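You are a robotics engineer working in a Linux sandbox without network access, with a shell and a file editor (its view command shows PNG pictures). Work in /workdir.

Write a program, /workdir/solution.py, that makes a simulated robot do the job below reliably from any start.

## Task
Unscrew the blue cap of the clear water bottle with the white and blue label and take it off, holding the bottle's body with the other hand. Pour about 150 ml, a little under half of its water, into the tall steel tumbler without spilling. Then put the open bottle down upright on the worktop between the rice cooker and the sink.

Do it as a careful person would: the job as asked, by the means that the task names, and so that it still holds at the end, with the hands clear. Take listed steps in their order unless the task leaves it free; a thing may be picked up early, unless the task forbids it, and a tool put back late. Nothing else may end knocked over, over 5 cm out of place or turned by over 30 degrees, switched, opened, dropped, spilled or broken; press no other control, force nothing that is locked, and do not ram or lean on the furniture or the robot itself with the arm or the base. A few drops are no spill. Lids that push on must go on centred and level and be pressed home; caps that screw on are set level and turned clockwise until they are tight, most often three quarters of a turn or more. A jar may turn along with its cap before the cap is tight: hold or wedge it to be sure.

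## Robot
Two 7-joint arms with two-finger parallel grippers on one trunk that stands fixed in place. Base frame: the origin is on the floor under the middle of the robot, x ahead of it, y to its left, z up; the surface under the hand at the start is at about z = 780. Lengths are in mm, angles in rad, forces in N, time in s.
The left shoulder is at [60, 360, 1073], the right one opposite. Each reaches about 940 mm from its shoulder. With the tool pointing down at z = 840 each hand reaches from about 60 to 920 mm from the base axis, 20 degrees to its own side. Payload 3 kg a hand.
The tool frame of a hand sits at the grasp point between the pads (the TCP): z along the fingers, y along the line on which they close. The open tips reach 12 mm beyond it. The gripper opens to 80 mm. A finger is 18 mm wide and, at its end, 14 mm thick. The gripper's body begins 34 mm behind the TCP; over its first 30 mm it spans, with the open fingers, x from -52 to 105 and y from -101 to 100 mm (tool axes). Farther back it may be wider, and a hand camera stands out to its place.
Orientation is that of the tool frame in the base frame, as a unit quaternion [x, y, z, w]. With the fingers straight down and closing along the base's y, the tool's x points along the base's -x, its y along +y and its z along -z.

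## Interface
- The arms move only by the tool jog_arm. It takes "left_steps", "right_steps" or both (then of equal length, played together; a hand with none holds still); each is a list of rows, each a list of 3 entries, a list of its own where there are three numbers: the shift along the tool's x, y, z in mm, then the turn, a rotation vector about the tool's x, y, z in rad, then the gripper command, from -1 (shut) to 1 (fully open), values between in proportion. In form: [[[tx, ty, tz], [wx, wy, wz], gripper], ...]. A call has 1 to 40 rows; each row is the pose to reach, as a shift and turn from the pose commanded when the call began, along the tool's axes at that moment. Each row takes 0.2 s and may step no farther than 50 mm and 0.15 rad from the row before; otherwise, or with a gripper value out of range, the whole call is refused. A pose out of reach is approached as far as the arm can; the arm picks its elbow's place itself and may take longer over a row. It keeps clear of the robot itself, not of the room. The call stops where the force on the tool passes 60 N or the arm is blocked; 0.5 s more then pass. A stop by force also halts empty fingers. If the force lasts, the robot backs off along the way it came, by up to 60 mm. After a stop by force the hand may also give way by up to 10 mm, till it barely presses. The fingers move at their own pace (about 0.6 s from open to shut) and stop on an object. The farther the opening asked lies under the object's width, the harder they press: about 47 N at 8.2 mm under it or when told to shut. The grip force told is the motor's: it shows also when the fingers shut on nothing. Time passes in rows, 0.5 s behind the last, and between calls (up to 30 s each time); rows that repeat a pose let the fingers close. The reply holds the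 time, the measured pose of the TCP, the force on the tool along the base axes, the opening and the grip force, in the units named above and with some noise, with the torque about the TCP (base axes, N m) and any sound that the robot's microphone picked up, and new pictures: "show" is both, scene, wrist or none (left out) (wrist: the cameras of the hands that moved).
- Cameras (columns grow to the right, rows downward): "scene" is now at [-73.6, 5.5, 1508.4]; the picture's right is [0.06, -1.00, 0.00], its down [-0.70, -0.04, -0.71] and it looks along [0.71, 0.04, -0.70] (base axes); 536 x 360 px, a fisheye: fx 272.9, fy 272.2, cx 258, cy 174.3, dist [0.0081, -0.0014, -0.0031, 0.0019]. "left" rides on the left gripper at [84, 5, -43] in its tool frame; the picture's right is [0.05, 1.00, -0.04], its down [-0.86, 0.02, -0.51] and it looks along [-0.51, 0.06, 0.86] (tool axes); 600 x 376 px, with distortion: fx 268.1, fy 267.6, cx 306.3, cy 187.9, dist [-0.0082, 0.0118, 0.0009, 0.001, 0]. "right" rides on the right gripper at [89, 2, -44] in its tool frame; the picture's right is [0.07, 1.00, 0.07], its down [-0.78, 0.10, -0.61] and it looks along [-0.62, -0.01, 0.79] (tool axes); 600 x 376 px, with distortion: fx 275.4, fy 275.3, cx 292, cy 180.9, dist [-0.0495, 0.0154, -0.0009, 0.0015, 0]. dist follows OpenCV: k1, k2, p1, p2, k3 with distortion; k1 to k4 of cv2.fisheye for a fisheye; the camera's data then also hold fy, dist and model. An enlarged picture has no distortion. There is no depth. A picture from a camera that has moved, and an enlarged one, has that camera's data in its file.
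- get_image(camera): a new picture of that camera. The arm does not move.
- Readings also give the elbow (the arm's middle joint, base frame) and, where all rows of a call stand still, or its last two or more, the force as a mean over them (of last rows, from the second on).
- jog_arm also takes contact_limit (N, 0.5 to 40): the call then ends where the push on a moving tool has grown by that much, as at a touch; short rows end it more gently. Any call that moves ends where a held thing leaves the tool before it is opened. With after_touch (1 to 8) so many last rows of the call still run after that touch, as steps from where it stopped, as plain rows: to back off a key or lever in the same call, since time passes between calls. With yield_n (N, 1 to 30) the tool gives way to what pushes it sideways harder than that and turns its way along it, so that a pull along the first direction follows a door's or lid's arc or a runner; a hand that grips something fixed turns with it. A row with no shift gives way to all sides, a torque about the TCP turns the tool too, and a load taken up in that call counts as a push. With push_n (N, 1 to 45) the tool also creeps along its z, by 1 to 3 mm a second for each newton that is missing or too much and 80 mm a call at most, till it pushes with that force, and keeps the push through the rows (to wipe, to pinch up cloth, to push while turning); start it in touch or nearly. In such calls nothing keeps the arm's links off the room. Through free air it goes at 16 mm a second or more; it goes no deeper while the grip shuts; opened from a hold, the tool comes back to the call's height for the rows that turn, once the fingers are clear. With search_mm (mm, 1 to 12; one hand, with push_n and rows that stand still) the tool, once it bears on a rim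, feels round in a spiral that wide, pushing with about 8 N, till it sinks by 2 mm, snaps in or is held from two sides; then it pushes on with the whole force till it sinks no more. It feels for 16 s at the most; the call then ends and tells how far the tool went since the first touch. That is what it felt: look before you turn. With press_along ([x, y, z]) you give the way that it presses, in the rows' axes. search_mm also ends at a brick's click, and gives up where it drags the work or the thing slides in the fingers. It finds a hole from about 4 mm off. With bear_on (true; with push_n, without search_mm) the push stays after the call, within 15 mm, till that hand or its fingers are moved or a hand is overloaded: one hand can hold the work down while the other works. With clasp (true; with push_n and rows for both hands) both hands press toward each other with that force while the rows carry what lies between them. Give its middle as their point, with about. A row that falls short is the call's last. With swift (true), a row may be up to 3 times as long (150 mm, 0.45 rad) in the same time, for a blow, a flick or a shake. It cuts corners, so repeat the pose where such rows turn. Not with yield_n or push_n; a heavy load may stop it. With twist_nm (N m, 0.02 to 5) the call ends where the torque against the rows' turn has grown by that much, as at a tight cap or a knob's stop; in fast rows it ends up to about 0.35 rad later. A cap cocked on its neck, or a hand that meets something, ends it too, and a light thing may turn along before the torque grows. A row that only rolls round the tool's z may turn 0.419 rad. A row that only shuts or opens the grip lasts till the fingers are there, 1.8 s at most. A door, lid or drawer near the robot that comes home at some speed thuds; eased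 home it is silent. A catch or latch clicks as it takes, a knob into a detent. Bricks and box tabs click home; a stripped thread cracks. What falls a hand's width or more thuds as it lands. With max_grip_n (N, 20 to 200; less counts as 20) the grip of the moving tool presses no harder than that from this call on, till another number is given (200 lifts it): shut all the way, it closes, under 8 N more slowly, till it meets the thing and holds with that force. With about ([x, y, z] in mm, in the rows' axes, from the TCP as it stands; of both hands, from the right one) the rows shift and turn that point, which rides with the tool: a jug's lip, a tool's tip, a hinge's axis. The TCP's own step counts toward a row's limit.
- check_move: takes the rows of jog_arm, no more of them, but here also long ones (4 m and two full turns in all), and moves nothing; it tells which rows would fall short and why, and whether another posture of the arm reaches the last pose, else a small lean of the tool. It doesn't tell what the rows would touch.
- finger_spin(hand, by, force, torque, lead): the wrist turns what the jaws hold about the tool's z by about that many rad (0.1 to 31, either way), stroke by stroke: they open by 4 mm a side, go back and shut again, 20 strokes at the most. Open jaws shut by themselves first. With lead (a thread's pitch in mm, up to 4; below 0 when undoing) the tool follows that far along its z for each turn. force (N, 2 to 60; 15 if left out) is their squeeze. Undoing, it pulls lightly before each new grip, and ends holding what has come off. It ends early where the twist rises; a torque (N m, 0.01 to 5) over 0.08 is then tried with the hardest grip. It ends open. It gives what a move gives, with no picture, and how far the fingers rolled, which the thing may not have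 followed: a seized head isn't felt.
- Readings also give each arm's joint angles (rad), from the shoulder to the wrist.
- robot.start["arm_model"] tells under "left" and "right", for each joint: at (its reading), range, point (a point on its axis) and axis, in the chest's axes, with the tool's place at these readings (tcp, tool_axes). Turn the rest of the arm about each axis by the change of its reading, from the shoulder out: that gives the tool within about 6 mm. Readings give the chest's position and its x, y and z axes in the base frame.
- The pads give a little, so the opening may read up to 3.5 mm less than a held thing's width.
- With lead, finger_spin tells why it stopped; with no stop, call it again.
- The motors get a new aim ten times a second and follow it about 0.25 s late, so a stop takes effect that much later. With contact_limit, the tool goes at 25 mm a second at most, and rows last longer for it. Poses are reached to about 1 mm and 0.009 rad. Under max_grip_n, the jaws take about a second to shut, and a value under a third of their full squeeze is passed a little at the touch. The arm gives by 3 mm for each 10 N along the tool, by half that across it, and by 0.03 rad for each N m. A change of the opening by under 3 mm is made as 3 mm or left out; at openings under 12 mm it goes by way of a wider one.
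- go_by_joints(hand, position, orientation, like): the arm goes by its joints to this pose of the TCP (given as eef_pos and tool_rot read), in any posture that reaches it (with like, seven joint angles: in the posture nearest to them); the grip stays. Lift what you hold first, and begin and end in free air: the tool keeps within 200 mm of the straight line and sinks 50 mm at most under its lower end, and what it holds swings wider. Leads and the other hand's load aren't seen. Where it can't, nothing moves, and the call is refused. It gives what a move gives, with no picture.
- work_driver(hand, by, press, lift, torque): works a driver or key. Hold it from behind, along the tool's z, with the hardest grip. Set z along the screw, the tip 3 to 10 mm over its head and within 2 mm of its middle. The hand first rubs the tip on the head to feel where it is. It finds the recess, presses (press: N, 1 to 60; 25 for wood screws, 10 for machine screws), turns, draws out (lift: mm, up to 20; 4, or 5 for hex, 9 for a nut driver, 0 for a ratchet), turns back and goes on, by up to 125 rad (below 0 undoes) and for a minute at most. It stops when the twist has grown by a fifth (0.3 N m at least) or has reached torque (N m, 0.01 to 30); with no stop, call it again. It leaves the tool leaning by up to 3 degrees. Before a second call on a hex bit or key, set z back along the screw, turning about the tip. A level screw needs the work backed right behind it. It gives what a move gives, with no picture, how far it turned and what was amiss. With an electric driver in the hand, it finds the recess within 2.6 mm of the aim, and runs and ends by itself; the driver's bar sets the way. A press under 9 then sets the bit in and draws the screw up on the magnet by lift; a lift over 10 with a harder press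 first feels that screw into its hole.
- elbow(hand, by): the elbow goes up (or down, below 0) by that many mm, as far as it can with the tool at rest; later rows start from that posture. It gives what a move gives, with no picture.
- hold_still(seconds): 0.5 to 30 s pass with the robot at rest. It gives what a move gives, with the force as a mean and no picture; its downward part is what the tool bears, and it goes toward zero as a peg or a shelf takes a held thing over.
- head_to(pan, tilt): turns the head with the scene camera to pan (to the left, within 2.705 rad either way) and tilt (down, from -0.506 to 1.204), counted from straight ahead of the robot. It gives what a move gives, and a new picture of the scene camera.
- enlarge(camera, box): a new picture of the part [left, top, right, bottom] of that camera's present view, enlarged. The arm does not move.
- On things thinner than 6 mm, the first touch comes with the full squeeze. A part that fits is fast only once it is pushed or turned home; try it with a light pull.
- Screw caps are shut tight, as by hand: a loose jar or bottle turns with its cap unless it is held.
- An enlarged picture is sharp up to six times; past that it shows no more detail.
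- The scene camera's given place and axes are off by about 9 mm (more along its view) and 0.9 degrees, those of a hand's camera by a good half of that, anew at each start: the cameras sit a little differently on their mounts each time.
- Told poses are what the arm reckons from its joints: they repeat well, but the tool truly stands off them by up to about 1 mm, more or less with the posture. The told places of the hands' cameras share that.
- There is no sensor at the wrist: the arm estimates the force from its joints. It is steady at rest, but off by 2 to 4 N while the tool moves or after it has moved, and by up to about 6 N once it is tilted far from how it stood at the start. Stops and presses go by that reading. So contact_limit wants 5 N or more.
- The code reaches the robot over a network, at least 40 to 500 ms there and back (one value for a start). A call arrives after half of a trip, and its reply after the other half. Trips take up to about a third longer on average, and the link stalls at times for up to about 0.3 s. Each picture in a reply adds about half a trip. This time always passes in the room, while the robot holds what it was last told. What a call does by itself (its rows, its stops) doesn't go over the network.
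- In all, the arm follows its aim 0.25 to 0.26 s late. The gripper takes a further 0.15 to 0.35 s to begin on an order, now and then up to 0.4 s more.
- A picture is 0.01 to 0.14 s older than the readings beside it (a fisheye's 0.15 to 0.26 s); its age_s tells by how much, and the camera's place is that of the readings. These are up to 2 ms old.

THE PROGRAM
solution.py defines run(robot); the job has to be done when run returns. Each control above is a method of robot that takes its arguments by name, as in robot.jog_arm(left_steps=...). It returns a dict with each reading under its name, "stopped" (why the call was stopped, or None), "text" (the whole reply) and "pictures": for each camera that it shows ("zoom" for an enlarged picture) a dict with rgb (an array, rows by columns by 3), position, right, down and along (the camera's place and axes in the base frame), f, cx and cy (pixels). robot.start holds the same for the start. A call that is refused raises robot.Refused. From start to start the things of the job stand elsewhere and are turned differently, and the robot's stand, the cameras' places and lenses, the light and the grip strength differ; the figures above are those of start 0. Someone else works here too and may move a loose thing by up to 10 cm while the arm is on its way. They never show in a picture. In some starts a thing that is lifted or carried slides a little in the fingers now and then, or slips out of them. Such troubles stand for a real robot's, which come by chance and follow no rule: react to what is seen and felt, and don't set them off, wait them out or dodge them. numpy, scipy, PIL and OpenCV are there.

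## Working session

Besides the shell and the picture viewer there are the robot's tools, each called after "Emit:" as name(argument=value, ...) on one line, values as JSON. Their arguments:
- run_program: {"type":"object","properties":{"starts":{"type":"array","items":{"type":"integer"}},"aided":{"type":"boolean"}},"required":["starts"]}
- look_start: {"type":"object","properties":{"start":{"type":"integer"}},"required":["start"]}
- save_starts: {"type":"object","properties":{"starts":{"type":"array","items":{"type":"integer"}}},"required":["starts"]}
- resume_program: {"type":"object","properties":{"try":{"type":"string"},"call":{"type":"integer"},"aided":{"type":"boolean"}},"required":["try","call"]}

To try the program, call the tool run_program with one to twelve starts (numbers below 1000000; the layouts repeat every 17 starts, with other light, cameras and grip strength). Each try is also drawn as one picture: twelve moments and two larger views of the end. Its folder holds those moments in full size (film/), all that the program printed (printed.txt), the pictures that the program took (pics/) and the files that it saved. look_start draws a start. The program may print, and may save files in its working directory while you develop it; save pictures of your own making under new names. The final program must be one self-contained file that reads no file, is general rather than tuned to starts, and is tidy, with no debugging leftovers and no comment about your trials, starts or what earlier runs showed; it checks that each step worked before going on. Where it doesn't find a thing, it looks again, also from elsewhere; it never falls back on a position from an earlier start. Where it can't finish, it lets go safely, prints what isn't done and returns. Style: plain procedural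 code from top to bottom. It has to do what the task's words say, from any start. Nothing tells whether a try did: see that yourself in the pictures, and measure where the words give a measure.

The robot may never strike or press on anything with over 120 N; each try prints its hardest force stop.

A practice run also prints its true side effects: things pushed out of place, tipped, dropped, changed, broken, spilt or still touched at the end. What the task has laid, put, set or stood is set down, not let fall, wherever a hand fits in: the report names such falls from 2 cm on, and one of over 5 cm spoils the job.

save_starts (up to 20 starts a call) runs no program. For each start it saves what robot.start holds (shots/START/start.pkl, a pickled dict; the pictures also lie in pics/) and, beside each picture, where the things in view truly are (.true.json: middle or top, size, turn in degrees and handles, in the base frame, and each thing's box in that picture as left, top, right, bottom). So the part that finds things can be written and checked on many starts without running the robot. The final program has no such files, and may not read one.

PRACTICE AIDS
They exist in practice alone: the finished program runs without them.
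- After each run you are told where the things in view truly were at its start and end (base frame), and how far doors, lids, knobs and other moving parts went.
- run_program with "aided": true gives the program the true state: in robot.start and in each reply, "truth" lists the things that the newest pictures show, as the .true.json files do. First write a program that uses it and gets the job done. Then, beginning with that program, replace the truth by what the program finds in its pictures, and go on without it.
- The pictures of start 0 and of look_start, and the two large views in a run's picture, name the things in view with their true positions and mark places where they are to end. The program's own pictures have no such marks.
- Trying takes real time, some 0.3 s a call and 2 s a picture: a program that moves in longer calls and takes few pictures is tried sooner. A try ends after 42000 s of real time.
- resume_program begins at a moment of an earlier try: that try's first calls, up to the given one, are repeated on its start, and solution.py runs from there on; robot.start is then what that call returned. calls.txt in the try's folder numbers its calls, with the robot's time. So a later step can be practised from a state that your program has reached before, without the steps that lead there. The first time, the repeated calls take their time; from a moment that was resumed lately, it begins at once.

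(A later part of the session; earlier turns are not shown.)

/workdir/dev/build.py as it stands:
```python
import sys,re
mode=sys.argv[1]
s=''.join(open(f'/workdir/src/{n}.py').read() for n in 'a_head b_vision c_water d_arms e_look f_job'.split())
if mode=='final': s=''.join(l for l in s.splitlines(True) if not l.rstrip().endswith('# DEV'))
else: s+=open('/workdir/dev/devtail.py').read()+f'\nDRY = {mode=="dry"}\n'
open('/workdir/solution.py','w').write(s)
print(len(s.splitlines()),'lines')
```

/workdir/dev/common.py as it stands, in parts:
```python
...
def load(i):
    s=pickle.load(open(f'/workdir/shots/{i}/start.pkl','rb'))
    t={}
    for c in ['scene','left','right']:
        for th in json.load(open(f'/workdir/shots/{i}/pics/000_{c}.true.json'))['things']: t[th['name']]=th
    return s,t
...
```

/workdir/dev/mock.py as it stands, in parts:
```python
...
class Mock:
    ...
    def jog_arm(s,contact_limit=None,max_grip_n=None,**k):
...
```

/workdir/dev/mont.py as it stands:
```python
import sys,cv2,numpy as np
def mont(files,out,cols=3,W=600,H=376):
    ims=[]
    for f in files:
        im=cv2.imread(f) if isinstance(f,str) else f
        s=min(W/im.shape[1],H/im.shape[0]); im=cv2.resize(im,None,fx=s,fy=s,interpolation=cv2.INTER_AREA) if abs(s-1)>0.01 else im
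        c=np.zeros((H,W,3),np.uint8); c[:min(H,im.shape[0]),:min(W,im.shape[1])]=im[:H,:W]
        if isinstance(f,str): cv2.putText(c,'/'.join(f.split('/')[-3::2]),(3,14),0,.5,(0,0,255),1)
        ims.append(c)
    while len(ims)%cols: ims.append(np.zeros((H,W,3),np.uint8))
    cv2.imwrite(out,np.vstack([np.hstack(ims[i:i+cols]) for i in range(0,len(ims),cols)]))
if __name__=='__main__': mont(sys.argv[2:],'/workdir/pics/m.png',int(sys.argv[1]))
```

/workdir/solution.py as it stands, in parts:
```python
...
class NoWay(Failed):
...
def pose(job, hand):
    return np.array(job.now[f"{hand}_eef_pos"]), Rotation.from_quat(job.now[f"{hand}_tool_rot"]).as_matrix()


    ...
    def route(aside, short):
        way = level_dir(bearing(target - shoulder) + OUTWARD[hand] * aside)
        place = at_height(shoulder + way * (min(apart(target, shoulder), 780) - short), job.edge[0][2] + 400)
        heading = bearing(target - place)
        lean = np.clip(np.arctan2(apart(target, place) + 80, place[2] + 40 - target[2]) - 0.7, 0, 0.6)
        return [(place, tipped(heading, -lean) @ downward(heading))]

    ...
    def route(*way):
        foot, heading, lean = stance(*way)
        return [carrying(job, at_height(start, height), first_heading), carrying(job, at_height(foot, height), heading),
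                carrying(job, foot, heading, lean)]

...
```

View /workdir/pics/m.png

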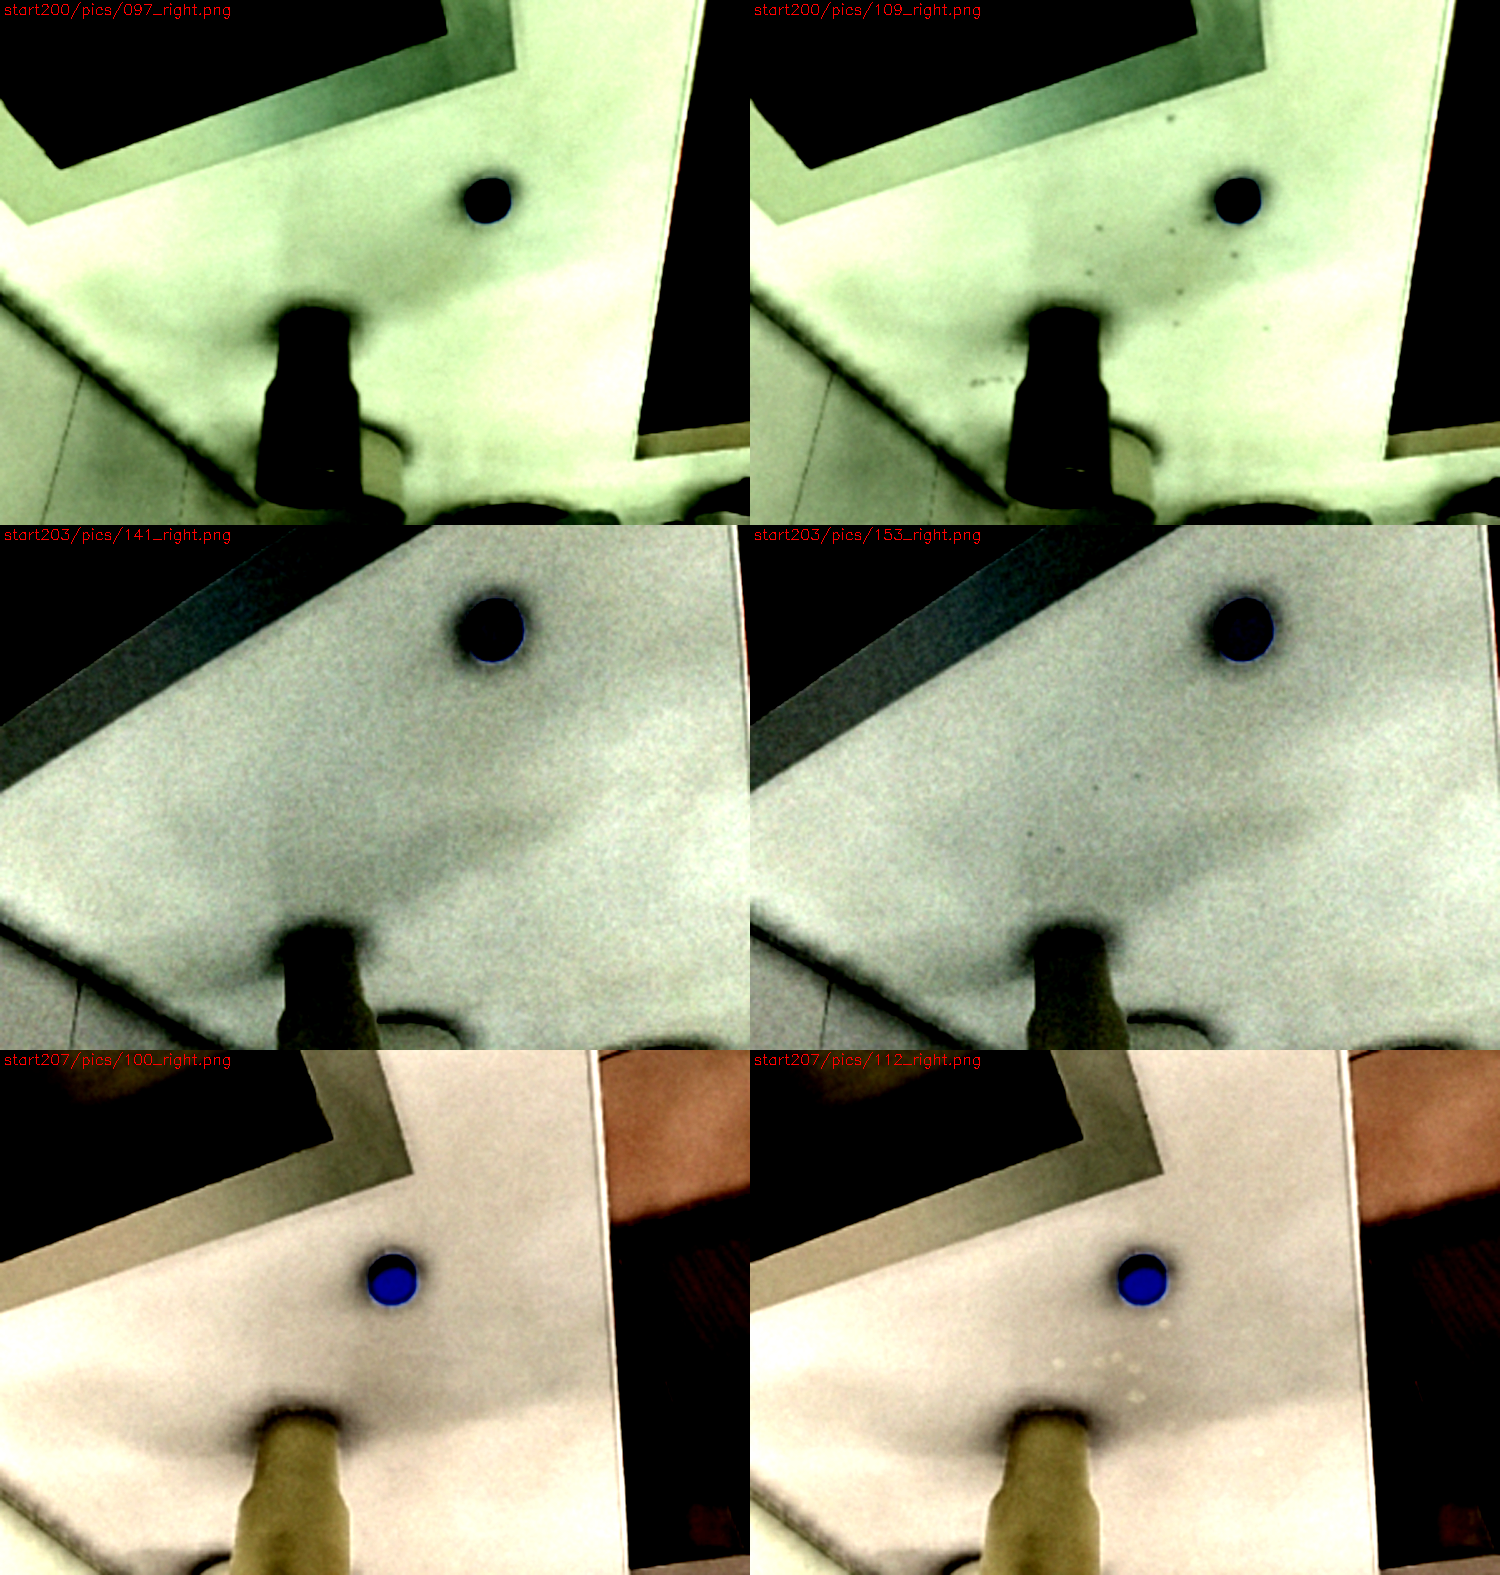

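```bash
cd /workdir && ls keep dev; ls runs | awk -F_ '{print $1}' | uniq -c | tr '\n' ';'; ls runs | head -40 | tr '\n' ' '; cat runs/026_start200/calls.txt | sed -n 80,100p
```

```text
dev:
build.py
calib.py
calib2.py
collect.py
common.py
devtail.py
ed.py
ends.py
exp1.py
exp2.py
exp3.py
exp_cling.py
flow.py
gaps.py
geo.py
kin.py
lev0.py
lg.py
lib0.py
mock.py
mont.py
ortho.py
pol.py
prof.py
reach1.py
reach2.py
st.py
t_coarse.py
t_room.py
t_water.py
widths.py

keep:
006_start0
007_start0
010_start105
cling
gauge
r015
sol_dry_010.py
sol_final_026.py
sol_wet_013.py
sol_wet_015.py
sol_wet_016.py
src_010
src_015
src_016
src_026
      1 003;      1 004;      1 005;      1 006;      1 007;      2 010;      1 011;      8 012;      3 013;      1 014;     12 015;      1 016;      1 017;     12 018;      1 019;      1 020;      1 021;      1 022;      1 023;      1 024;      1 025;     12 026;003_start0 004_start0 005_start0 006_start0 007_start0 010_start103 010_start105 011_start105 012_start102 012_start103 012_start104 012_start106 012_start107 012_start108 012_start109 012_start110 013_start103 013_start104 013_start111 014_start111 015_start111 015_start112 015_start113 015_start114 015_start115 015_start116 015_start117 015_start118 015_start119 015_start120 015_start121 015_start122 016_start118 017_start118 018_start103 018_start104 018_start115 018_start118 018_start120 018_start123 80 89.6 s hold_still
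81 89.7 s get_image
82 92.9 s jog_arm
83 94.5 s hold_still
84 94.6 s get_image
85 95.0 s get_image
86 95.1 s get_image
87 95.3 s enlarge
88 97.9 s jog_arm
89 98.0 s get_image
90 98.2 s enlarge
91 99.8 s jog_arm
92 108.2 s jog_arm
93 111.8 s jog_arm
94 113.4 s hold_still
95 113.5 s get_image
96 113.9 s get_image
97 114.1 s enlarge
98 116.0 s jog_arm
99 117.6 s hold_still
100 117.7 s get_image
```

```bash
cd /workdir && cat dev/exp3.py | head -70; ls keep/006_start0 keep/007_start0 | head -30; ls keep/007_start0/pics 2>/dev/null | grep png | tr '\n' ' '
```

```text
import pickle, os
PROF=np.array([(0,31),(138,31),(148,29.5),(157,25.5),(167,21.3),(176,17.2),(183,13.5),(189,13.5),(190,16.5),(194,16.5),(195,13.5),(208,13.5)])
def lip_height(deg,back,gap):
    th=np.radians(deg); s=np.arange(0,208,1.); r=np.interp(208-s,*PROF.T)-13.5
    x=-back-s*np.sin(th)+r*np.cos(th); z=-s*np.cos(th)-r*np.sin(th)
    dx=np.maximum(-49-x,0); ok=dx<gap
    return (np.sqrt(gap**2-dx[ok]**2)-z[ok]).max() if ok.any() else 0
def pour_pose(u,rim,psi,phi,deg,L=128):
    d=np.array([np.cos(phi),np.sin(phi),0]); ax=np.cross([0,0,1],d)
    T=Rot.from_rotvec(ax*np.radians(deg)).as_matrix(); R=T@side(psi)
    back=np.interp(deg,[0,30,60,70,90],[125,70,20,16,16])
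    h=np.interp(deg,[0,30,60],[70,70,50]) if deg<=60 else lip_height(deg,back,np.interp(deg,[60,75],[15,5]))
    lip=np.array([u[0],u[1],rim+h])-d*back
    mouth=lip-T@d*13.5
    return mouth-R[:,0]*L-2*R[:,2],R
def run(robot):
    init(robot,pickle.load(open('/workdir/shots/0/start.pkl','rb')))
    call(robot,'hold_still',seconds=0.5)
    tz=780; u=np.array([877,-27,970.])
    psi=np.radians(20); phi=np.radians(-50)
    P=lambda d:pour_pose(u,970,psi,phi,d)
    print([round(lip_height(d,16,5),1) for d in (70,75,80,85)])
    glide(robot,'left',[P(d) for d in (64,68,71,73,75)],-1)
    glide(robot,'left',[P(d) for d in np.arange(75.4,86.5,0.4)],-1)
    p,R=pose('left'); print('TILT %.2f'%np.degrees(np.arccos(R[2,0])),NOW['time'])
    for k in range(3):
        zoom(robot,'right',u,60)
        weigh(robot,'left',0,0.5)
    for k in range(3): weigh(robot,'left',0,0.5)
    glide(robot,'left',[P(d) for d in (85,83,80,77,74,71,68,64,60)],-1)
    glide(robot,'left',[P(d) for d in range(55,-1,-5)],-1,show='wrist')
    p,R=pose('left'); zoom(robot,'right',p+R[:,0]*20,150); zoom(robot,'right',u,70); zoom(robot,'right',u-UP*190,250)
keep/006_start0:
042_right.json
042_right.png
046_right.json
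046_right.png
049_right.json
049_right.png
050_right.json
050_right.png
052_left.json
052_left.png
052_scene.json
052_scene.png
054_left.json
054_left.png
054_scene.json
054_scene.png
055_right.json
055_right.png
059_zoom.json
059_zoom.png
060_left.json
060_left.png
070_zoom.json
070_zoom.png
071_left.json
071_left.png
080_zoom.json
080_zoom.png
081_left.json
```

```bash
cd /workdir && cat dev/exp_cling.py; ls keep/007_start0 keep/006_start0| grep zoom.png | tr '\n' ' '; python3 dev/mont.py 4 keep/007_start0/*zoom.png
```

```text
import io,contextlib
h='left'
def show(robot,tag):
    r=robot.get_image(camera='left'); NOW.update(r); t=truth('water bottle'); p,R=pose('left')
    print('   ',tag,t and (t['centre'],t.get('tilt'),t.get('yaw'),((np.array(t['centre'])-p)@R).round(1).tolist()),NOW[h+'_contact_force'],NOW[h+'_grip_width'])
    return np.array(t['centre'])
def T(v): return Rot.from_rotvec(v).as_matrix()
def go(robot,poses,grip=1,**k):
    with contextlib.redirect_stdout(io.StringIO()): r=glide(robot,h,poses,grip,**k)
    if r['stopped'] and 'asked' not in r['stopped']: print(r['stopped'][:90])
def run(robot):
    NOW.update(robot.start)
    ws=np.linspace(NOW[h+'_grip_width'],80,6)[1:]
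    p,R=pose(h)
    for m,d in ORDER:
        print('MOVE',m,d); q=p-d*UP
        if m=='ease': call(robot,'jog_arm',left_steps=[[[0,0,0],[0,0,0],w/40-1] for w in np.repeat(ws,3)]); continue
        if m=='hard': call(robot,'jog_arm',left_steps=[[[0,0,0],[0,0,0],-1]]*3,max_grip_n=200); show(robot,m); call(robot,'jog_arm',left_steps=[[[0,0,0],[0,0,0],1]]*3)
        if m=='jerk': go(robot,[(p+20*UP,R)],step=40); show(robot,'jerk'); go(robot,[(p,R)],step=4)
        mid={'pitch':[(q,R@T([0,a,0])) for a in (0.1,-0.1,0)],'roll':[(q,R@T([0,0,a])) for a in (0.08,-0.08,0)],
             'yaw':[(q,R@T([a,0,0])) for a in (0.2,-0.2,0)],'back':[(q-10*R[:,2],R),(q,R)],'side':[(q+a*R[:,1],R) for a in (-8,8,0)]}.get(m,[(q,R)]*3)
        if d: go(robot,[(q,R)]+mid+[(p,R)],step=3,turn=0.04); show(robot,m)
        go(robot,[(p+10*UP,R)],step=4)
        if show(robot,'test')[2]<880: break
        go(robot,[(p,R)],step=4)
    else: return print('STILL STUCK')
    print('FREE after',m)
    go(robot,[(pose(h)[0]-60*R[:,2],R)],step=10)
    show(robot,'back')
059_zoom.png 070_zoom.png 080_zoom.png 091_zoom.png 101_zoom.png 111_zoom.png 121_zoom.png 131_zoom.png 141_zoom.png 150_zoom.png 151_zoom.png 062_zoom.png 064_zoom.png 066_zoom.png 075_zoom.png 076_zoom.png 077_zoom.png 
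```

View /workdir/pics/m.png

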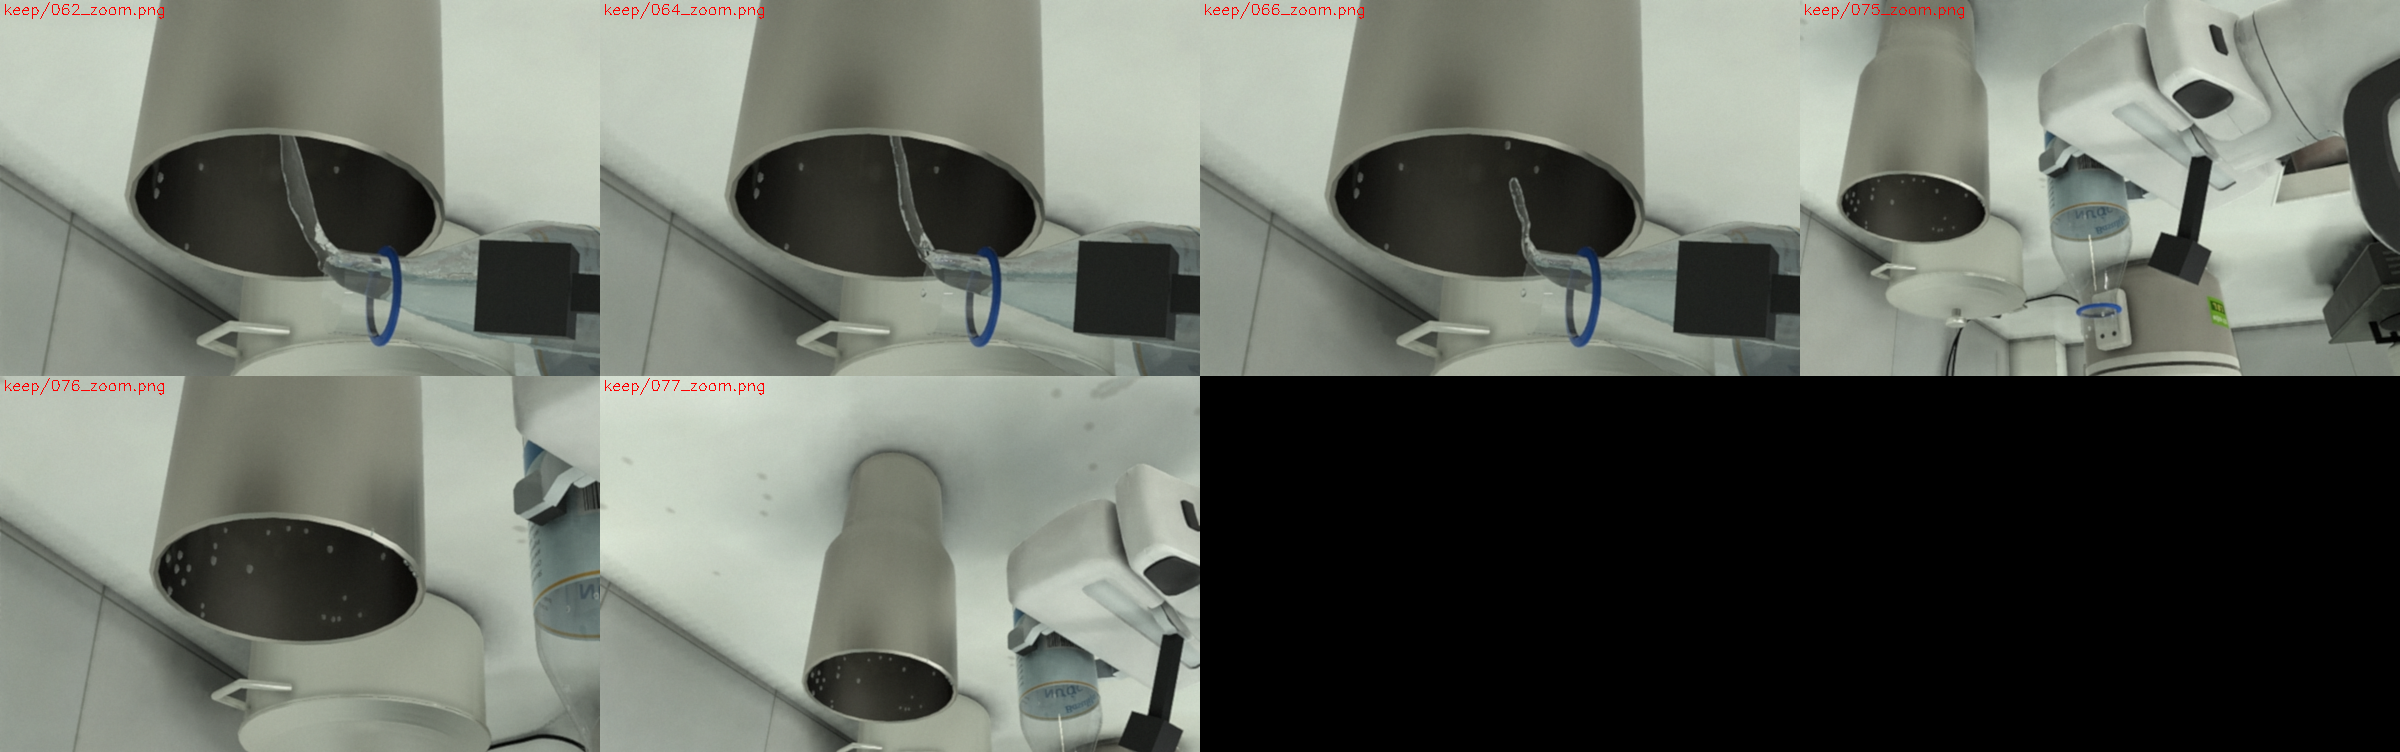

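```bash
cd /workdir && cat > dev/faults.py <<'E'


# ---- fault injection (dev only)
import pickle as _pk, sys as _sys
FAULT = {}
def _stage():
    f = _sys._getframe()
    while f:
        if f.f_code.co_name in ("take_bottle", "pour", "unscrew", "lift", "carry", "lay_cap"):
            import linecache
            return f.f_code.co_name, SOURCE[f.f_lineno - 1].strip()
        f = f.f_back
    return None, ""
_weigh_in2 = weigh_in
def weigh_in(job, camera, pic, thing, top):
    if FAULT.get("thing") == thing: top = top + FAULT["d"]
    _weigh_in2(job, camera, pic, thing, top)
_reach = reach
def reach(job, hand, route, **pace):
    fn, line = _stage()
    hit = FAULT and FAULT["fn"] == fn and FAULT["at"] in line
    if hit and "thing" in FAULT:
        print("FAULT: the", FAULT["thing"], "is moved by", -FAULT["d"], "at", line); FAULT.clear()
    elif hit:
        part = FAULT["part"]; FAULT.clear()
        p0, a0 = pose(job, hand)
        _reach(job, hand, [(p0 + part * (route[-1][0] - p0), a0)], **pace)
        print("FAULT: slips out at", line)
        w = job.now[hand + "_grip_width"]
        job.robot.jog_arm(**{hand + "_steps": [[[0, 0, 0], [0, 0, 0], min((w + 14) / 40 - 1, 1)]] * 3})
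    return _reach(job, hand, route, **pace)
_run2 = run
def run(robot):
    for n, fault in FAULTS.items():
        s = _pk.load(open(f"/workdir/shots/{n}/start.pkl", "rb"))
        if np.allclose(s["pictures"]["left"]["position"], robot.start["pictures"]["left"]["position"], atol=0.6): FAULT.update(fault)
    if "d" in FAULT: FAULT["d"] = np.array(FAULT["d"] + (0,), float)
    print("fault", FAULT)
    _run2(robot)
    print("fault left:", FAULT)
E
cat > dev/mkfault.py <<'E'
import sys,subprocess
subprocess.run(['python3','/workdir/dev/build.py',sys.argv[1]])
s=open('/workdir/solution.py').read()
s+=open('/workdir/dev/faults.py').read()+'\nFAULTS = '+open(sys.argv[2]).read()+'\nSOURCE = '+repr(s.split('\n'))+'\n'
open('/workdir/solution.py','w').write(s)
E
cat > dev/f1.txt <<'E'
{20: dict(thing="cap", d=(-70, 60), fn="take_bottle", at="[high, near]"),
 21: dict(thing="cap", d=(50, -80), fn="take_bottle", at="[high, near]"),
 22: dict(thing="cap", d=(-10, 95), fn="take_bottle", at="[before])"),
 23: dict(thing="cap", d=(-85, -20), fn="take_bottle", at="[round_it]"),
 24: dict(thing="cap", d=(-10, 25), fn="take_bottle", at="[before])"),
 25: dict(thing="tumbler", d=(-60, -70), fn="unscrew", at="top + 75"),
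 26: dict(thing="tumbler", d=(-30, 90), fn="pour", at="[raised] + poses"),
 17: dict(thing="tumbler", d=(30, -30), fn="pour", at="[25, 50]"),
 27: dict(fn="unscrew", at="for way in (20, 75)", part=0.25),
 28: dict(fn="unscrew", at="for way in (20, 75)", part=0.9),
 29: dict(fn="lift", at="LOW_LIFT", part=0.8),
 19: dict(thing="cap", d=(0, -90), fn="take_bottle", at="[high, near]")}
E
python3 dev/mkfault.py dry dev/f1.txt; python3 -c "import ast;ast.parse(open('solution.py').read())"
```

```text
1244 lines
```

Emit:
run_program(starts=[17,19,20,21,22,23,24,25,26,27,28,29], aided=true)

```text
start 17: the program ran to its end; ended at 149 s after 133 calls; force stops 0; side effects: none; picture: runs/027_start17/film.png
truly, at the start (base frame, mm): water bottle middle [740.0, -110.0, 884.0], turned -170.0 degrees; steel tumbler middle [877.0, -27.0, 875.0], turned 21.0 degrees; back worktop top [777.0, 165.0, 780.0], turned -97.0 degrees; water bottle cap middle [740.0, -110.0, 984.0], turned -170.0 degrees
truly, at the end (base frame, mm): water bottle middle [651.0, -20.0, 884.0], turned -150.0 degrees; steel tumbler middle [877.0, -27.0, 875.0], turned 21.0 degrees; back worktop top [777.0, 165.0, 780.0], turned -97.0 degrees; water bottle cap middle [749.0, 165.0, 788.0], turned 164.0 degrees
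fault {'thing': 'tumbler', 'd': array([ 30., -30.,   0.]), 'fn': 'pour', 'at': '[25, 50]'}
Letting go: the bottle met something above the worktop.
Done: poured about 150 ml.

fault left: {}

start 19: the program ran to its end; ended at 148 s after 123 calls; force stops 0; side effects: none; picture: runs/027_start19/film.png
truly, at the start (base frame, mm): water bottle middle [700.0, -249.0, 890.0], turned 65.0 degrees; steel tumbler middle [925.0, -148.0, 881.0], turned -35.0 degrees; back worktop top [893.0, -40.0, 786.0], turned -128.0 degrees; water bottle cap middle [700.0, -249.0, 990.0], turned 65.0 degrees
truly, at the end (base frame, mm): water bottle middle [854.0, 32.0, 890.0], turned 98.0 degrees; steel tumbler middle [925.0, -148.0, 881.0], turned -35.0 degrees; back worktop top [893.0, -40.0, 786.0], turned -128.0 degrees; water bottle cap middle [757.0, -4.0, 794.0], turned 46.0 degrees
truly, parts that move: corner cupboard door turns from 0 (shut) to 100 (open) degrees: 0 at the start, 0 to 0 on the way, 0 at the end; rice cooker cook lever slides from 0 (shut) to 16 (open) mm: -0 at the start, -0 to -0 on the way, -0 at the end
fault {'thing': 'cap', 'd': array([  0., -90.,   0.]), 'fn': 'take_bottle', 'at': '[high, near]'}
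Done: poured about 150 ml.

fault left: {}

start 20: the program ran to its end; ended at 167 s after 163 calls; force stops 0; side effects: none; picture: runs/027_start20/film.png
truly, at the start (base frame, mm): water bottle middle [768.0, -89.0, 874.0], turned 34.0 degrees; steel tumbler middle [898.0, 68.0, 865.0], turned 32.0 degrees; back worktop top [803.0, 233.0, 770.0], turned -89.0 degrees; water bottle cap middle [768.0, -89.0, 974.0], turned 34.0 degrees
truly, at the end (base frame, mm): water bottle middle [763.0, 232.0, 874.0], turned 42.0 degrees; steel tumbler middle [898.0, 68.0, 865.0], turned 32.0 degrees; back worktop top [803.0, 233.0, 770.0], turned -89.0 degrees; water bottle cap middle [772.0, -101.0, 778.0], turned -96.0 degrees
truly, parts that move: rice cooker cook lever slides from 0 (shut) to 16 (open) mm: -0 at the start, -0 to -0 on the way, -0 at the end
fault {'thing': 'cap', 'd': array([-70.,  60.,   0.]), 'fn': 'take_bottle', 'at': '[high, near]'}
Letting go: the cap slipped out of the fingers.
Done: poured about 151 ml.

fault left: {}

start 21: the program ran to its end; ended at 145 s after 124 calls; force stops 0; side effects: none; picture: runs/027_start21/film.png
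truly, at the start (base frame, mm): water bottle middle [692.0, 18.0, 884.0], turned 65.0 degrees; steel tumbler middle [879.0, 113.0, 875.0], turned 23.0 degrees; back worktop top [733.0, 334.0, 780.0], turned -89.0 degrees; water bottle cap middle [692.0, 18.0, 983.0], turned 65.0 degrees
truly, at the end (base frame, mm): water bottle middle [698.0, 356.0, 884.0], turned 84.0 degrees; steel tumbler middle [879.0, 113.0, 875.0], turned 23.0 degrees; back worktop top [733.0, 334.0, 780.0], turned -89.0 degrees; water bottle cap middle [693.0, -24.0, 788.0], turned -74.0 degrees
truly, parts that move: rice cooker cook lever slides from 0 (shut) to 16 (open) mm: -0 at the start, -0 to -0 on the way, -0 at the end; sink cupboard left door turns from 0 (shut) to 100 (open) degrees: 0 at the start, 0 to 0 on the way, 0 at the end
fault {'thing': 'cap', 'd': array([ 50., -80.,   0.]), 'fn': 'take_bottle', 'at': '[high, near]'}
Done: poured about 150 ml.

fault left: {}

start 22: the program ran to its end; ended at 156 s after 149 calls; force stops 0; side effects: none; picture: runs/027_start22/film.png
truly, at the start (base frame, mm): water bottle middle [693.0, -13.0, 889.0], turned 149.0 degrees; steel tumbler middle [916.0, 128.0, 880.0], turned -145.0 degrees; back worktop top [741.0, 254.0, 785.0], turned -94.0 degrees; water bottle cap middle [693.0, -13.0, 988.0], turned 149.0 degrees
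truly, at the end (base frame, mm): water bottle middle [699.0, 268.0, 889.0], turned 161.0 degrees; steel tumbler middle [916.0, 128.0, 880.0], turned -145.0 degrees; back worktop top [741.0, 254.0, 785.0], turned -94.0 degrees; water bottle cap middle [625.0, -113.0, 793.0], turned -152.0 degrees
truly, parts that move: rice cooker cook lever slides from 0 (shut) to 16 (open) mm: -0 at the start, -0 to -0 on the way, -0 at the end
fault {'thing': 'cap', 'd': array([-10.,  95.,   0.]), 'fn': 'take_bottle', 'at': '[before])'}
Letting go: the left hand did not get where it should (out of reach).
Letting go: the right hand did not get where it should (stopped in row 16 (right hand): the held thing left the tool; the commanded pose is now the measured one).
Done: poured about 151 ml.

fault left: {}

start 23: the program ran to its end; ended at 163 s after 126 calls; force stops 0; side effects: none; picture: runs/027_start23/film.png
truly, at the start (base frame, mm): water bottle middle [699.0, 45.0, 886.0], turned -76.0 degrees; steel tumbler middle [961.0, 225.0, 877.0], turned 34.0 degrees; back worktop top [727.0, 339.0, 782.0], turned -86.0 degrees; water bottle cap middle [699.0, 45.0, 986.0], turned -76.0 degrees
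truly, at the end (base frame, mm): water bottle middle [686.0, 359.0, 886.0], turned -41.0 degrees; steel tumbler middle [961.0, 225.0, 877.0], turned 34.0 degrees; back worktop top [727.0, 339.0, 782.0], turned -86.0 degrees; water bottle cap middle [713.0, -7.0, 790.0], turned 151.0 degrees
truly, parts that move: rice cooker cook lever slides from 0 (shut) to 16 (open) mm: -0 at the start, -0 to -0 on the way, -0 at the end; sink cupboard left door turns from 0 (shut) to 100 (open) degrees: 0 at the start, 0 to 0 on the way, 0 at the end
fault {'thing': 'cap', 'd': array([-85., -20.,   0.]), 'fn': 'take_bottle', 'at': '[round_it]'}
Done: poured about 150 ml.

fault left: {}

start 24: the program ran to its end; ended at 168 s after 127 calls; force stops 0; side effects: none; picture: runs/027_start24/film.png
truly, at the start (base frame, mm): water bottle middle [734.0, -53.0, 881.0], turned -71.0 degrees; steel tumbler middle [966.0, 131.0, 873.0], turned -31.0 degrees; back worktop top [764.0, 235.0, 778.0], turned -94.0 degrees; water bottle cap middle [734.0, -53.0, 981.0], turned -71.0 degrees
truly, at the end (base frame, mm): water bottle middle [725.0, 273.0, 881.0], turned -49.0 degrees; steel tumbler middle [966.0, 131.0, 873.0], turned -31.0 degrees; back worktop top [764.0, 235.0, 778.0], turned -94.0 degrees; water bottle cap middle [702.0, -50.0, 785.0], turned 162.0 degrees
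truly, parts that move: rice cooker cook lever slides from 0 (shut) to 16 (open) mm: -0 at the start, -0 to -0 on the way, -0 at the end; sink cupboard left door turns from 0 (shut) to 100 (open) degrees: 0 at the start, 0 to 0 on the way, 0 at the end
fault {'thing': 'cap', 'd': array([-10.,  25.,   0.]), 'fn': 'take_bottle', 'at': '[before])'}
Done: poured about 150 ml.

fault left: {}

start 25: the program ran to its end; ended at 139 s after 111 calls; force stops 0; side effects: none; picture: runs/027_start25/film.png
truly, at the start (base frame, mm): water bottle middle [715.0, -2.0, 876.0], turned 175.0 degrees; steel tumbler middle [829.0, 181.0, 867.0], turned -39.0 degrees; back worktop top [721.0, 300.0, 772.0], turned -86.0 degrees; water bottle cap middle [715.0, -2.0, 975.0], turned 175.0 degrees
truly, at the end (base frame, mm): water bottle middle [685.0, 313.0, 876.0], turned -168.0 degrees; steel tumbler middle [829.0, 181.0, 867.0], turned -39.0 degrees; back worktop top [721.0, 300.0, 772.0], turned -86.0 degrees; water bottle cap middle [632.0, -218.0, 780.0], turned 32.0 degrees
truly, parts that move: sink cupboard left door turns from 0 (shut) to 100 (open) degrees: 0 at the start, 0 to 0 on the way, 0 at the end; rice cooker cook lever slides from 0 (shut) to 16 (open) mm: -0 at the start, -0 to -0 on the way, -0 at the end
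fault {'thing': 'tumbler', 'd': array([-60., -70.,   0.]), 'fn': 'unscrew', 'at': 'top + 75'}
Done: poured about 150 ml.

fault left: {}

start 26: the program ran to its end; ended at 275 s after 180 calls; force stops 0; side effects: none; picture: runs/027_start26/film.png
truly, at the start (base frame, mm): water bottle middle [703.0, 20.0, 884.0], turned -8.0 degrees; steel tumbler middle [957.0, 94.0, 875.0], turned -84.0 degrees; back worktop top [738.0, 317.0, 780.0], turned -91.0 degrees; water bottle cap middle [703.0, 20.0, 984.0], turned -8.0 degrees
truly, at the end (base frame, mm): water bottle middle [698.0, 347.0, 884.0], turned 1.0 degrees; steel tumbler middle [957.0, 94.0, 875.0], turned -84.0 degrees; back worktop top [738.0, 317.0, 780.0], turned -91.0 degrees; water bottle cap middle [666.0, 48.0, 788.0], turned -139.0 degrees
truly, parts that move: rice cooker cook lever slides from 0 (shut) to 16 (open) mm: -0 at the start, -0 to -0 on the way, -0 at the end; sink cupboard left door turns from 0 (shut) to 100 (open) degrees: 0 at the start, 0 to 0 on the way, 0 at the end
fault {'thing': 'tumbler', 'd': array([-30.,  90.,   0.]), 'fn': 'pour', 'at': '[raised] + poses'}
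Letting go: the cap clings to a finger.
Done: poured about 151 ml.

fault left: {}

start 27: the program ran to its end; ended at 274 s after 170 calls; force stops 0; side effects: none; picture: runs/027_start27/film.png
truly, at the start (base frame, mm): water bottle middle [664.0, -36.0, 879.0], turned 157.0 degrees; steel tumbler middle [779.0, 158.0, 870.0], turned 164.0 degrees; back worktop top [719.0, 246.0, 775.0], turned -90.0 degrees; water bottle cap middle [664.0, -36.0, 978.0], turned 157.0 degrees
truly, at the end (base frame, mm): water bottle middle [681.0, 280.0, 879.0], turned 133.0 degrees; steel tumbler middle [779.0, 158.0, 870.0], turned 164.0 degrees; back worktop top [719.0, 246.0, 775.0], turned -90.0 degrees; water bottle cap middle [681.0, -79.0, 783.0], turned -130.0 degrees
truly, parts that move: rice cooker cook lever slides from 0 (shut) to 16 (open) mm: -0 at the start, -0 to -0 on the way, -0 at the end; sink cupboard left door turns from 0 (shut) to 100 (open) degrees: 0 at the start, 0 to 0 on the way, 0 at the end
fault {'fn': 'unscrew', 'at': 'for way in (20, 75)', 'part': 0.25}
Letting go: the cap slipped out of the fingers.
Done: poured about 169 ml.

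fault left: {}

start 28: the program ran to its end; ended at 219 s after 174 calls; force stops 0; side effects: none; picture: runs/027_start28/film.png
truly, at the start (base frame, mm): water bottle middle [646.0, 49.0, 883.0], turned -28.0 degrees; steel tumbler middle [966.0, 280.0, 874.0], turned -6.0 degrees; back worktop top [700.0, 329.0, 779.0], turned -87.0 degrees; water bottle cap middle [646.0, 49.0, 983.0], turned -28.0 degrees
truly, at the end (base frame, mm): water bottle middle [667.0, 337.0, 883.0], turned -38.0 degrees; steel tumbler middle [966.0, 280.0, 874.0], turned -6.0 degrees; back worktop top [700.0, 329.0, 779.0], turned -87.0 degrees; water bottle cap middle [676.0, 11.0, 787.0], turned 17.0 degrees
truly, parts that move: rice cooker cook lever slides from 0 (shut) to 16 (open) mm: -0 at the start, -0 to -0 on the way, -0 at the end; sink cupboard left door turns from 0 (shut) to 100 (open) degrees: 0 at the start, 0 to 0 on the way, 0 at the end
fault {'fn': 'unscrew', 'at': 'for way in (20, 75)', 'part': 0.9}
Letting go: the cap slipped out of the fingers.
Done: poured about 166 ml.

fault left: {}

start 29: the program ran to its end; ended at 197 s after 179 calls; force stops 0; side effects: none; picture: runs/027_start29/film.png
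truly, at the start (base frame, mm): water bottle middle [707.0, 43.0, 889.0], turned -2.0 degrees; steel tumbler middle [836.0, 317.0, 881.0], turned 162.0 degrees; back worktop top [700.0, 346.0, 786.0], turned -83.0 degrees; water bottle cap middle [707.0, 43.0, 989.0], turned -2.0 degrees
truly, at the end (base frame, mm): water bottle middle [667.0, 344.0, 889.0], turned -6.0 degrees; steel tumbler middle [836.0, 317.0, 881.0], turned 162.0 degrees; back worktop top [700.0, 346.0, 786.0], turned -83.0 degrees; water bottle cap middle [712.0, -28.0, 793.0], turned -133.0 degrees
truly, parts that move: rice cooker cook lever slides from 0 (shut) to 16 (open) mm: -0 at the start, -0 to -0 on the way, -0 at the end; sink cupboard left door turns from 0 (shut) to 100 (open) degrees: 0 at the start, 0 to 0 on the way, 0 at the end
fault {'fn': 'lift', 'at': 'LOW_LIFT', 'part': 0.8}
Letting go: the left hand did not get where it should (out of reach).
Letting go: the bottle slipped out of the fingers.
Done: poured about 152 ml.

fault left: {}
```

```bash
cd /workdir && cp keep/sol_final_026.py solution.py; grep -c "leant\|thud" runs/027*/log.txt; cat dev/lg.py; grep -n -B14 -A22 "met something" runs/027_start17/log.txt | cut -c1-260
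```

```text
runs/027_start17/log.txt:0
runs/027_start19/log.txt:0
runs/027_start20/log.txt:0
runs/027_start21/log.txt:0
runs/027_start22/log.txt:1
runs/027_start23/log.txt:0
runs/027_start24/log.txt:0
runs/027_start25/log.txt:0
runs/027_start26/log.txt:0
runs/027_start27/log.txt:0
runs/027_start28/log.txt:0
runs/027_start29/log.txt:0
import sys,re,os
d=sys.argv[1]; a=int(sys.argv[2]) if len(sys.argv)>2 else 0; b=int(sys.argv[3]) if len(sys.argv)>3 else 999
f=f'/workdir/runs/{d}/log.txt'
if not os.path.exists(f): f=f'/workdir/runs/{d}/printed.txt'
n=0
for l in open(f):
    m=re.match(r'#(\d+)',l)
    if m: n=int(m.group(1))
    if a<=n<=b and not re.search('soup pot|cupboard|cook lever|dish cloth|cooker lid',l):
        l=re.sub(r' q \[[^\]]*\]','',l) if '-q' not in sys.argv else l
        l=re.sub(r'real \d+ ','',l); l=re.sub(r'the force on the tool changed.*','touch',l); l=l.replace('TRUTH water ','T ').replace('.0,',',').replace('.0]',']')
        print(' '.join(l.split())[:230])
171-   choose stand the bottle down [150.    0.3   0.6] ease 0.50 best 0.50
172-#112 jog_arm right rows 11 t=123.5 real 6 [729.3, 49.6, 1070.9] q [ 1.    0.57 -0.41  1.67 -2.05  0.8  -0.64] F [0.3, -0.1, -3.0] w 60.4 33.5 
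173-      TRUTH water bottle [733.0, 49.0, 1092.0] tilt 0 yaw -148.0
174-#113 hold_still left rows 0 t=125.1 real 3 [728.3, 320.1, 1185.0] q [-0.06  0.24  0.03  1.53  0.38  1.23 -1.26] F [-0.7, -1.3, 0.8] w 79.6 0.1 
175-      TRUTH water bottle [733.0, 48.0, 1092.0] tilt 0 yaw -148.0
176-   water_line [-12.7  -5.4  96.4] 0.0 [  0.3   0.  132.1] 0.039
177-   gauge [-83.7   0.5   3.2] seat [ 0.   0.  -0.4] level 132.1 poured 150
178-#115 jog_arm right rows 10 t=128.1 real 6 [728.3, 49.1, 882.4] q [ 0.97  0.92 -0.35  1.58 -2.12  0.94 -0.37] F [0.3, 1.0, -1.6] w 60.4 33.2 
179-      TRUTH water bottle [732.0, 48.0, 892.0] tilt 0 yaw -147.0
180-#116 jog_arm right rows 14 t=129.9 real 4 [728.3, 49.1, 874.5] q [ 0.97  0.94 -0.35  1.57 -2.12  0.95 -0.36] F [0.5, 0.2, -1.6] w 60.4 33.1 ["stopped in row 6 (right hand): the force on the tool changed by as much as was asked; the commanded pose now lies 
181-      TRUTH water bottle [732.0, 48.0, 884.0] tilt 0 yaw -147.0
182-#117 jog_arm right rows 11 t=131.3 real 2 [728.4, 49.4, 874.5] q [ 0.97  0.94 -0.35  1.57 -2.12  0.95 -0.36] F [0.9, -0.2, 1.2] w 60.4 33.7 ["stopped in row 4 (right hand): the force on the tool changed by as much as was asked; the commanded pose now lies 
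183-#118 jog_arm right rows 3 t=132.4 real 2 [728.2, 49.6, 904.4] q [ 0.98  0.87 -0.36  1.61 -2.12  0.93 -0.39] F [-0.4, 0.7, -3.2] w 60.4 33.1 
184-      TRUTH water bottle [732.0, 49.0, 914.0] tilt 0 yaw -147.0
185:Letting go: the bottle met something above the worktop.
186-   look left tumbler guess [4. 9. 1.] fit [-0.5 -0.3  0.8]
187-         -> err [-0.4 -0.8  0.6] sd [1.1 1.7 0.7]
188-   choose stand the bottle down [80.   0.2  0.6] ease 0.50 best 0.50
189-#121 jog_arm right rows 6 t=134.6 real 4 [648.3, -19.1, 904.6] q [ 1.08  0.65 -0.4   2.03 -2.18  1.07 -0.25] F [-0.2, 0.7, -4.4] w 60.4 33.1 
190-      TRUTH water bottle [652.0, -20.0, 915.0] tilt 0 yaw -149.0
191-#122 hold_still left rows 0 t=136.1 real 3 [728.2, 320.0, 1185.0] q [-0.06  0.24  0.03  1.53  0.38  1.23 -1.26] F [-1.2, -2.3, 1.4] w 79.6 0.0 
192-      TRUTH water bottle [651.0, -19.0, 914.0] tilt 0 yaw -149.0
193-   water_line [  3.4   0.3 121.2] -0.0 [  0.9  -0.  121.1] 0.036
194-   gauge [-94.6   0.    3.6] seat [ 0.  0. -0.] level 132.1 poured 150
195-#124 jog_arm right rows 2 t=137.4 real 2 [648.0, -17.5, 893.4] q [ 1.08  0.68 -0.39  2.01 -2.16  1.09 -0.24] F [-0.3, 0.9, -3.7] w 60.4 33.3 
196-      TRUTH water bottle [651.0, -18.0, 903.0] tilt 0 yaw -149.0
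197-#125 jog_arm right rows 14 t=140.1 real 5 [648.3, -18.3, 874.4] q [ 1.07  0.72 -0.38  2.   -2.17  1.09 -0.22] F [-0.3, 1.4, -1.2] w 60.4 33.4 ["stopped in row 11 (right hand): the force on the tool changed by as much as was asked; the commanded pose now li
198-      TRUTH water bottle [652.0, -19.0, 884.0] tilt 0 yaw -149.0
199-#126 jog_arm right rows 15 t=143.7 real 5 [647.3, -18.3, 874.3] q [ 1.07  0.72 -0.38  2.   -2.17  1.1  -0.22] F [-0.7, 1.8, 1.3] w 80.0 0.1 
200-      TRUTH water bottle [651.0, -20.0, 884.0] tilt 0 yaw -150.0
201-   water_line [ 10.5   3.4 113.5] 0.0 [ -0.8   0.  132.3] 0.036
202-#128 jog_arm right rows 2 t=145.0 real 1 [638.2, -17.5, 874.7] q [ 1.09  0.71 -0.37  2.02 -2.16  1.11 -0.22] F [0.9, 3.0, 0.5] w 80.0 0.1 
203-   water_line [11.6 -3.3 98.2] 0.001 [  3.8  -0.2 132.2] 0.039
204-#130 jog_arm right rows 5 t=146.9 real 2 [572.8, -12.4, 873.9] q [ 1.17  0.62 -0.34  2.18 -2.1   1.21 -0.21] F [0.7, 0.4, 2.7] w 80.0 0.0 
205-#131 jog_arm right rows 5 t=148.5 real 2 [517.2, -9.1, 1040.9] q [ 1.24  0.1  -0.33  2.41 -2.04  1.21 -0.54] F [0.7, 1.0, 0.0] w 80.0 0.2 
206-   look right ring guess [0. 1. 1.] fit [-1.2  1.1  0.7]
207-         -> err [-0.9  1.1  0.5] sd [1.8 1.  1.3]
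```

```bash
cd /workdir && for s in 22 29; do echo "=== $s"; grep -n -B12 -A6 "out of reach" runs/027_start$s/log.txt | cut -c1-300; done
```

```text
=== 22
94-#77 jog_arm left rows 14 t=78.8 real 16 [696.5, 264.9, 897.2] q [ 0.79  0.61 -0.45  2.15 -2.18  1.11 -0.18] F [2.8, -4.0, 5.7] w 61.9 38.4 
95-      TRUTH water bottle [697.0, 265.0, 891.0] tilt 9 yaw 160.0
96-      TRUTH water bottle cap [693.0, -13.0, 1072.0] tilt 1 yaw 32.0
97-      TRUTH soup pot lid [979.0, 471.0, 909.0] tilt 0 yaw -122.0
98-      TRUTH soup pot [979.0, 471.0, 837.0] tilt 0 yaw -122.0
99-#78 hold_still left rows 0 t=80.4 real 4 [696.5, 265.1, 897.2] q [ 0.79  0.61 -0.45  2.15 -2.18  1.11 -0.18] F [2.3, -3.9, 5.5] w 61.9 38.3 
100-      TRUTH rice cooker cook lever [861.0, 644.0, 884.0] tilt None yaw None
101-   water_line [ -1.8   3.5 102.6] 0.0 [ -2.9   3.7 100.9] 0.026
102-   gauge [-110.     8.9    0.8] seat [ 0.   0.  -5.2] level 132.5 poured 0
103-#80 jog_arm left rows 3 t=82.9 real 15 [698.3, 265.6, 920.1] q [ 0.81  0.57 -0.48  2.16 -2.17  1.1  -0.33] F [1.8, -1.0, 24.1] w 60.3 37.2 
104-      TRUTH water bottle [695.0, 264.0, 889.0] tilt 2 yaw 162.0
105-      TRUTH water bottle cap [693.0, -13.0, 1073.0] tilt 1 yaw 32.0
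106:Letting go: the left hand did not get where it should (out of reach).
107-   look right tumbler not seen
108-   choose stand the bottle down [150.    0.5   0.6] ease 0.50 best 0.50
109-#82 jog_arm left rows 2 t=84.2 real 3 [696.6, 267.0, 920.5] q [ 0.81  0.56 -0.47  2.16 -2.17  1.1  -0.32] F [3.5, 2.9, 10.1] w 60.3 36.9 
110-      TRUTH water bottle [694.0, 265.0, 890.0] tilt 3 yaw 162.0
111-      TRUTH water bottle cap [693.0, -12.0, 1072.0] tilt 0 yaw 32.0
112-#83 hold_still left rows 0 t=85.8 real 4 [696.6, 267.0, 920.5] q [ 0.81  0.56 -0.47  2.17 -2.17  1.1  -0.32] F [3.3, 2.8, 9.9] w 60.3 36.9 
=== 29
73-      TRUTH water bottle [707.0, 43.0, 889.0] tilt 0 yaw -1.0
74-#60 jog_arm left rows 1 t=68.6 real 3 [703.6, 41.8, 895.2] q [ 0.99  0.78 -0.38  1.81 -1.95  1.07 -0.41] F [-0.6, 1.5, -3.5] w 57.6 40.6 
75-      TRUTH water bottle [707.0, 43.0, 894.0] tilt 0 yaw -1.0
76-#61 hold_still left rows 0 t=70.2 real 3 [703.6, 41.7, 895.2] q [ 0.99  0.78 -0.38  1.81 -1.95  1.07 -0.41] F [-0.6, 1.4, -3.6] w 57.6 40.4 
77-   water_line [ 10.8   3.6 113.6] 0.0 [  0.3   0.2 104.2] 0.038
78-   gauge [-106.     0.7    3.5] seat [ 0.   0.  -0.4] level 130.2 poured 0
79-#63 hold_still left rows 0 t=72.5 real 4 [703.6, 41.7, 895.2] q [ 0.99  0.78 -0.38  1.81 -1.95  1.07 -0.41] F [-0.6, 1.5, -3.5] w 57.6 40.3 
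80-   water_line [ 15.2   3.4 100.8] 0.001 [ -0.3   0.9 130.3] 0.037
81-   gauge [-105.9    0.7    3.5] seat [ 0.   0.  -0.4] level 130.2 poured 0
82-#65 jog_arm left rows 3 t=74.8 real 6 [704.9, 41.5, 921.6] q [ 1.    0.73 -0.39  1.83 -1.95  1.06 -0.45] F [-3.4, 3.9, 18.5] w 57.4 40.8 
83-      TRUTH water bottle [708.0, 43.0, 890.0] tilt 1 yaw 2.0
84-      TRUTH water bottle cap [707.0, 43.0, 1073.0] tilt 1 yaw -119.0
85:Letting go: the left hand did not get where it should (out of reach).
86-   look right tumbler not seen
87-   choose stand the bottle down [150.    0.5   0.6] ease 0.50 best 0.50
88-#67 jog_arm left rows 15 t=78.7 real 16 [665.4, 333.8, 922.1] q [ 0.87  0.52 -0.61  2.29 -2.15  1.09 -0.13] F [3.1, -12.3, 26.0] w 57.4 41.5 
89-      TRUTH water bottle [668.0, 334.0, 890.0] tilt 2 yaw 17.0
90-      TRUTH soup pot lid [953.0, 560.0, 910.0] tilt 0 yaw -122.0
91-      TRUTH soup pot [953.0, 560.0, 838.0] tilt 0 yaw -122.0
```

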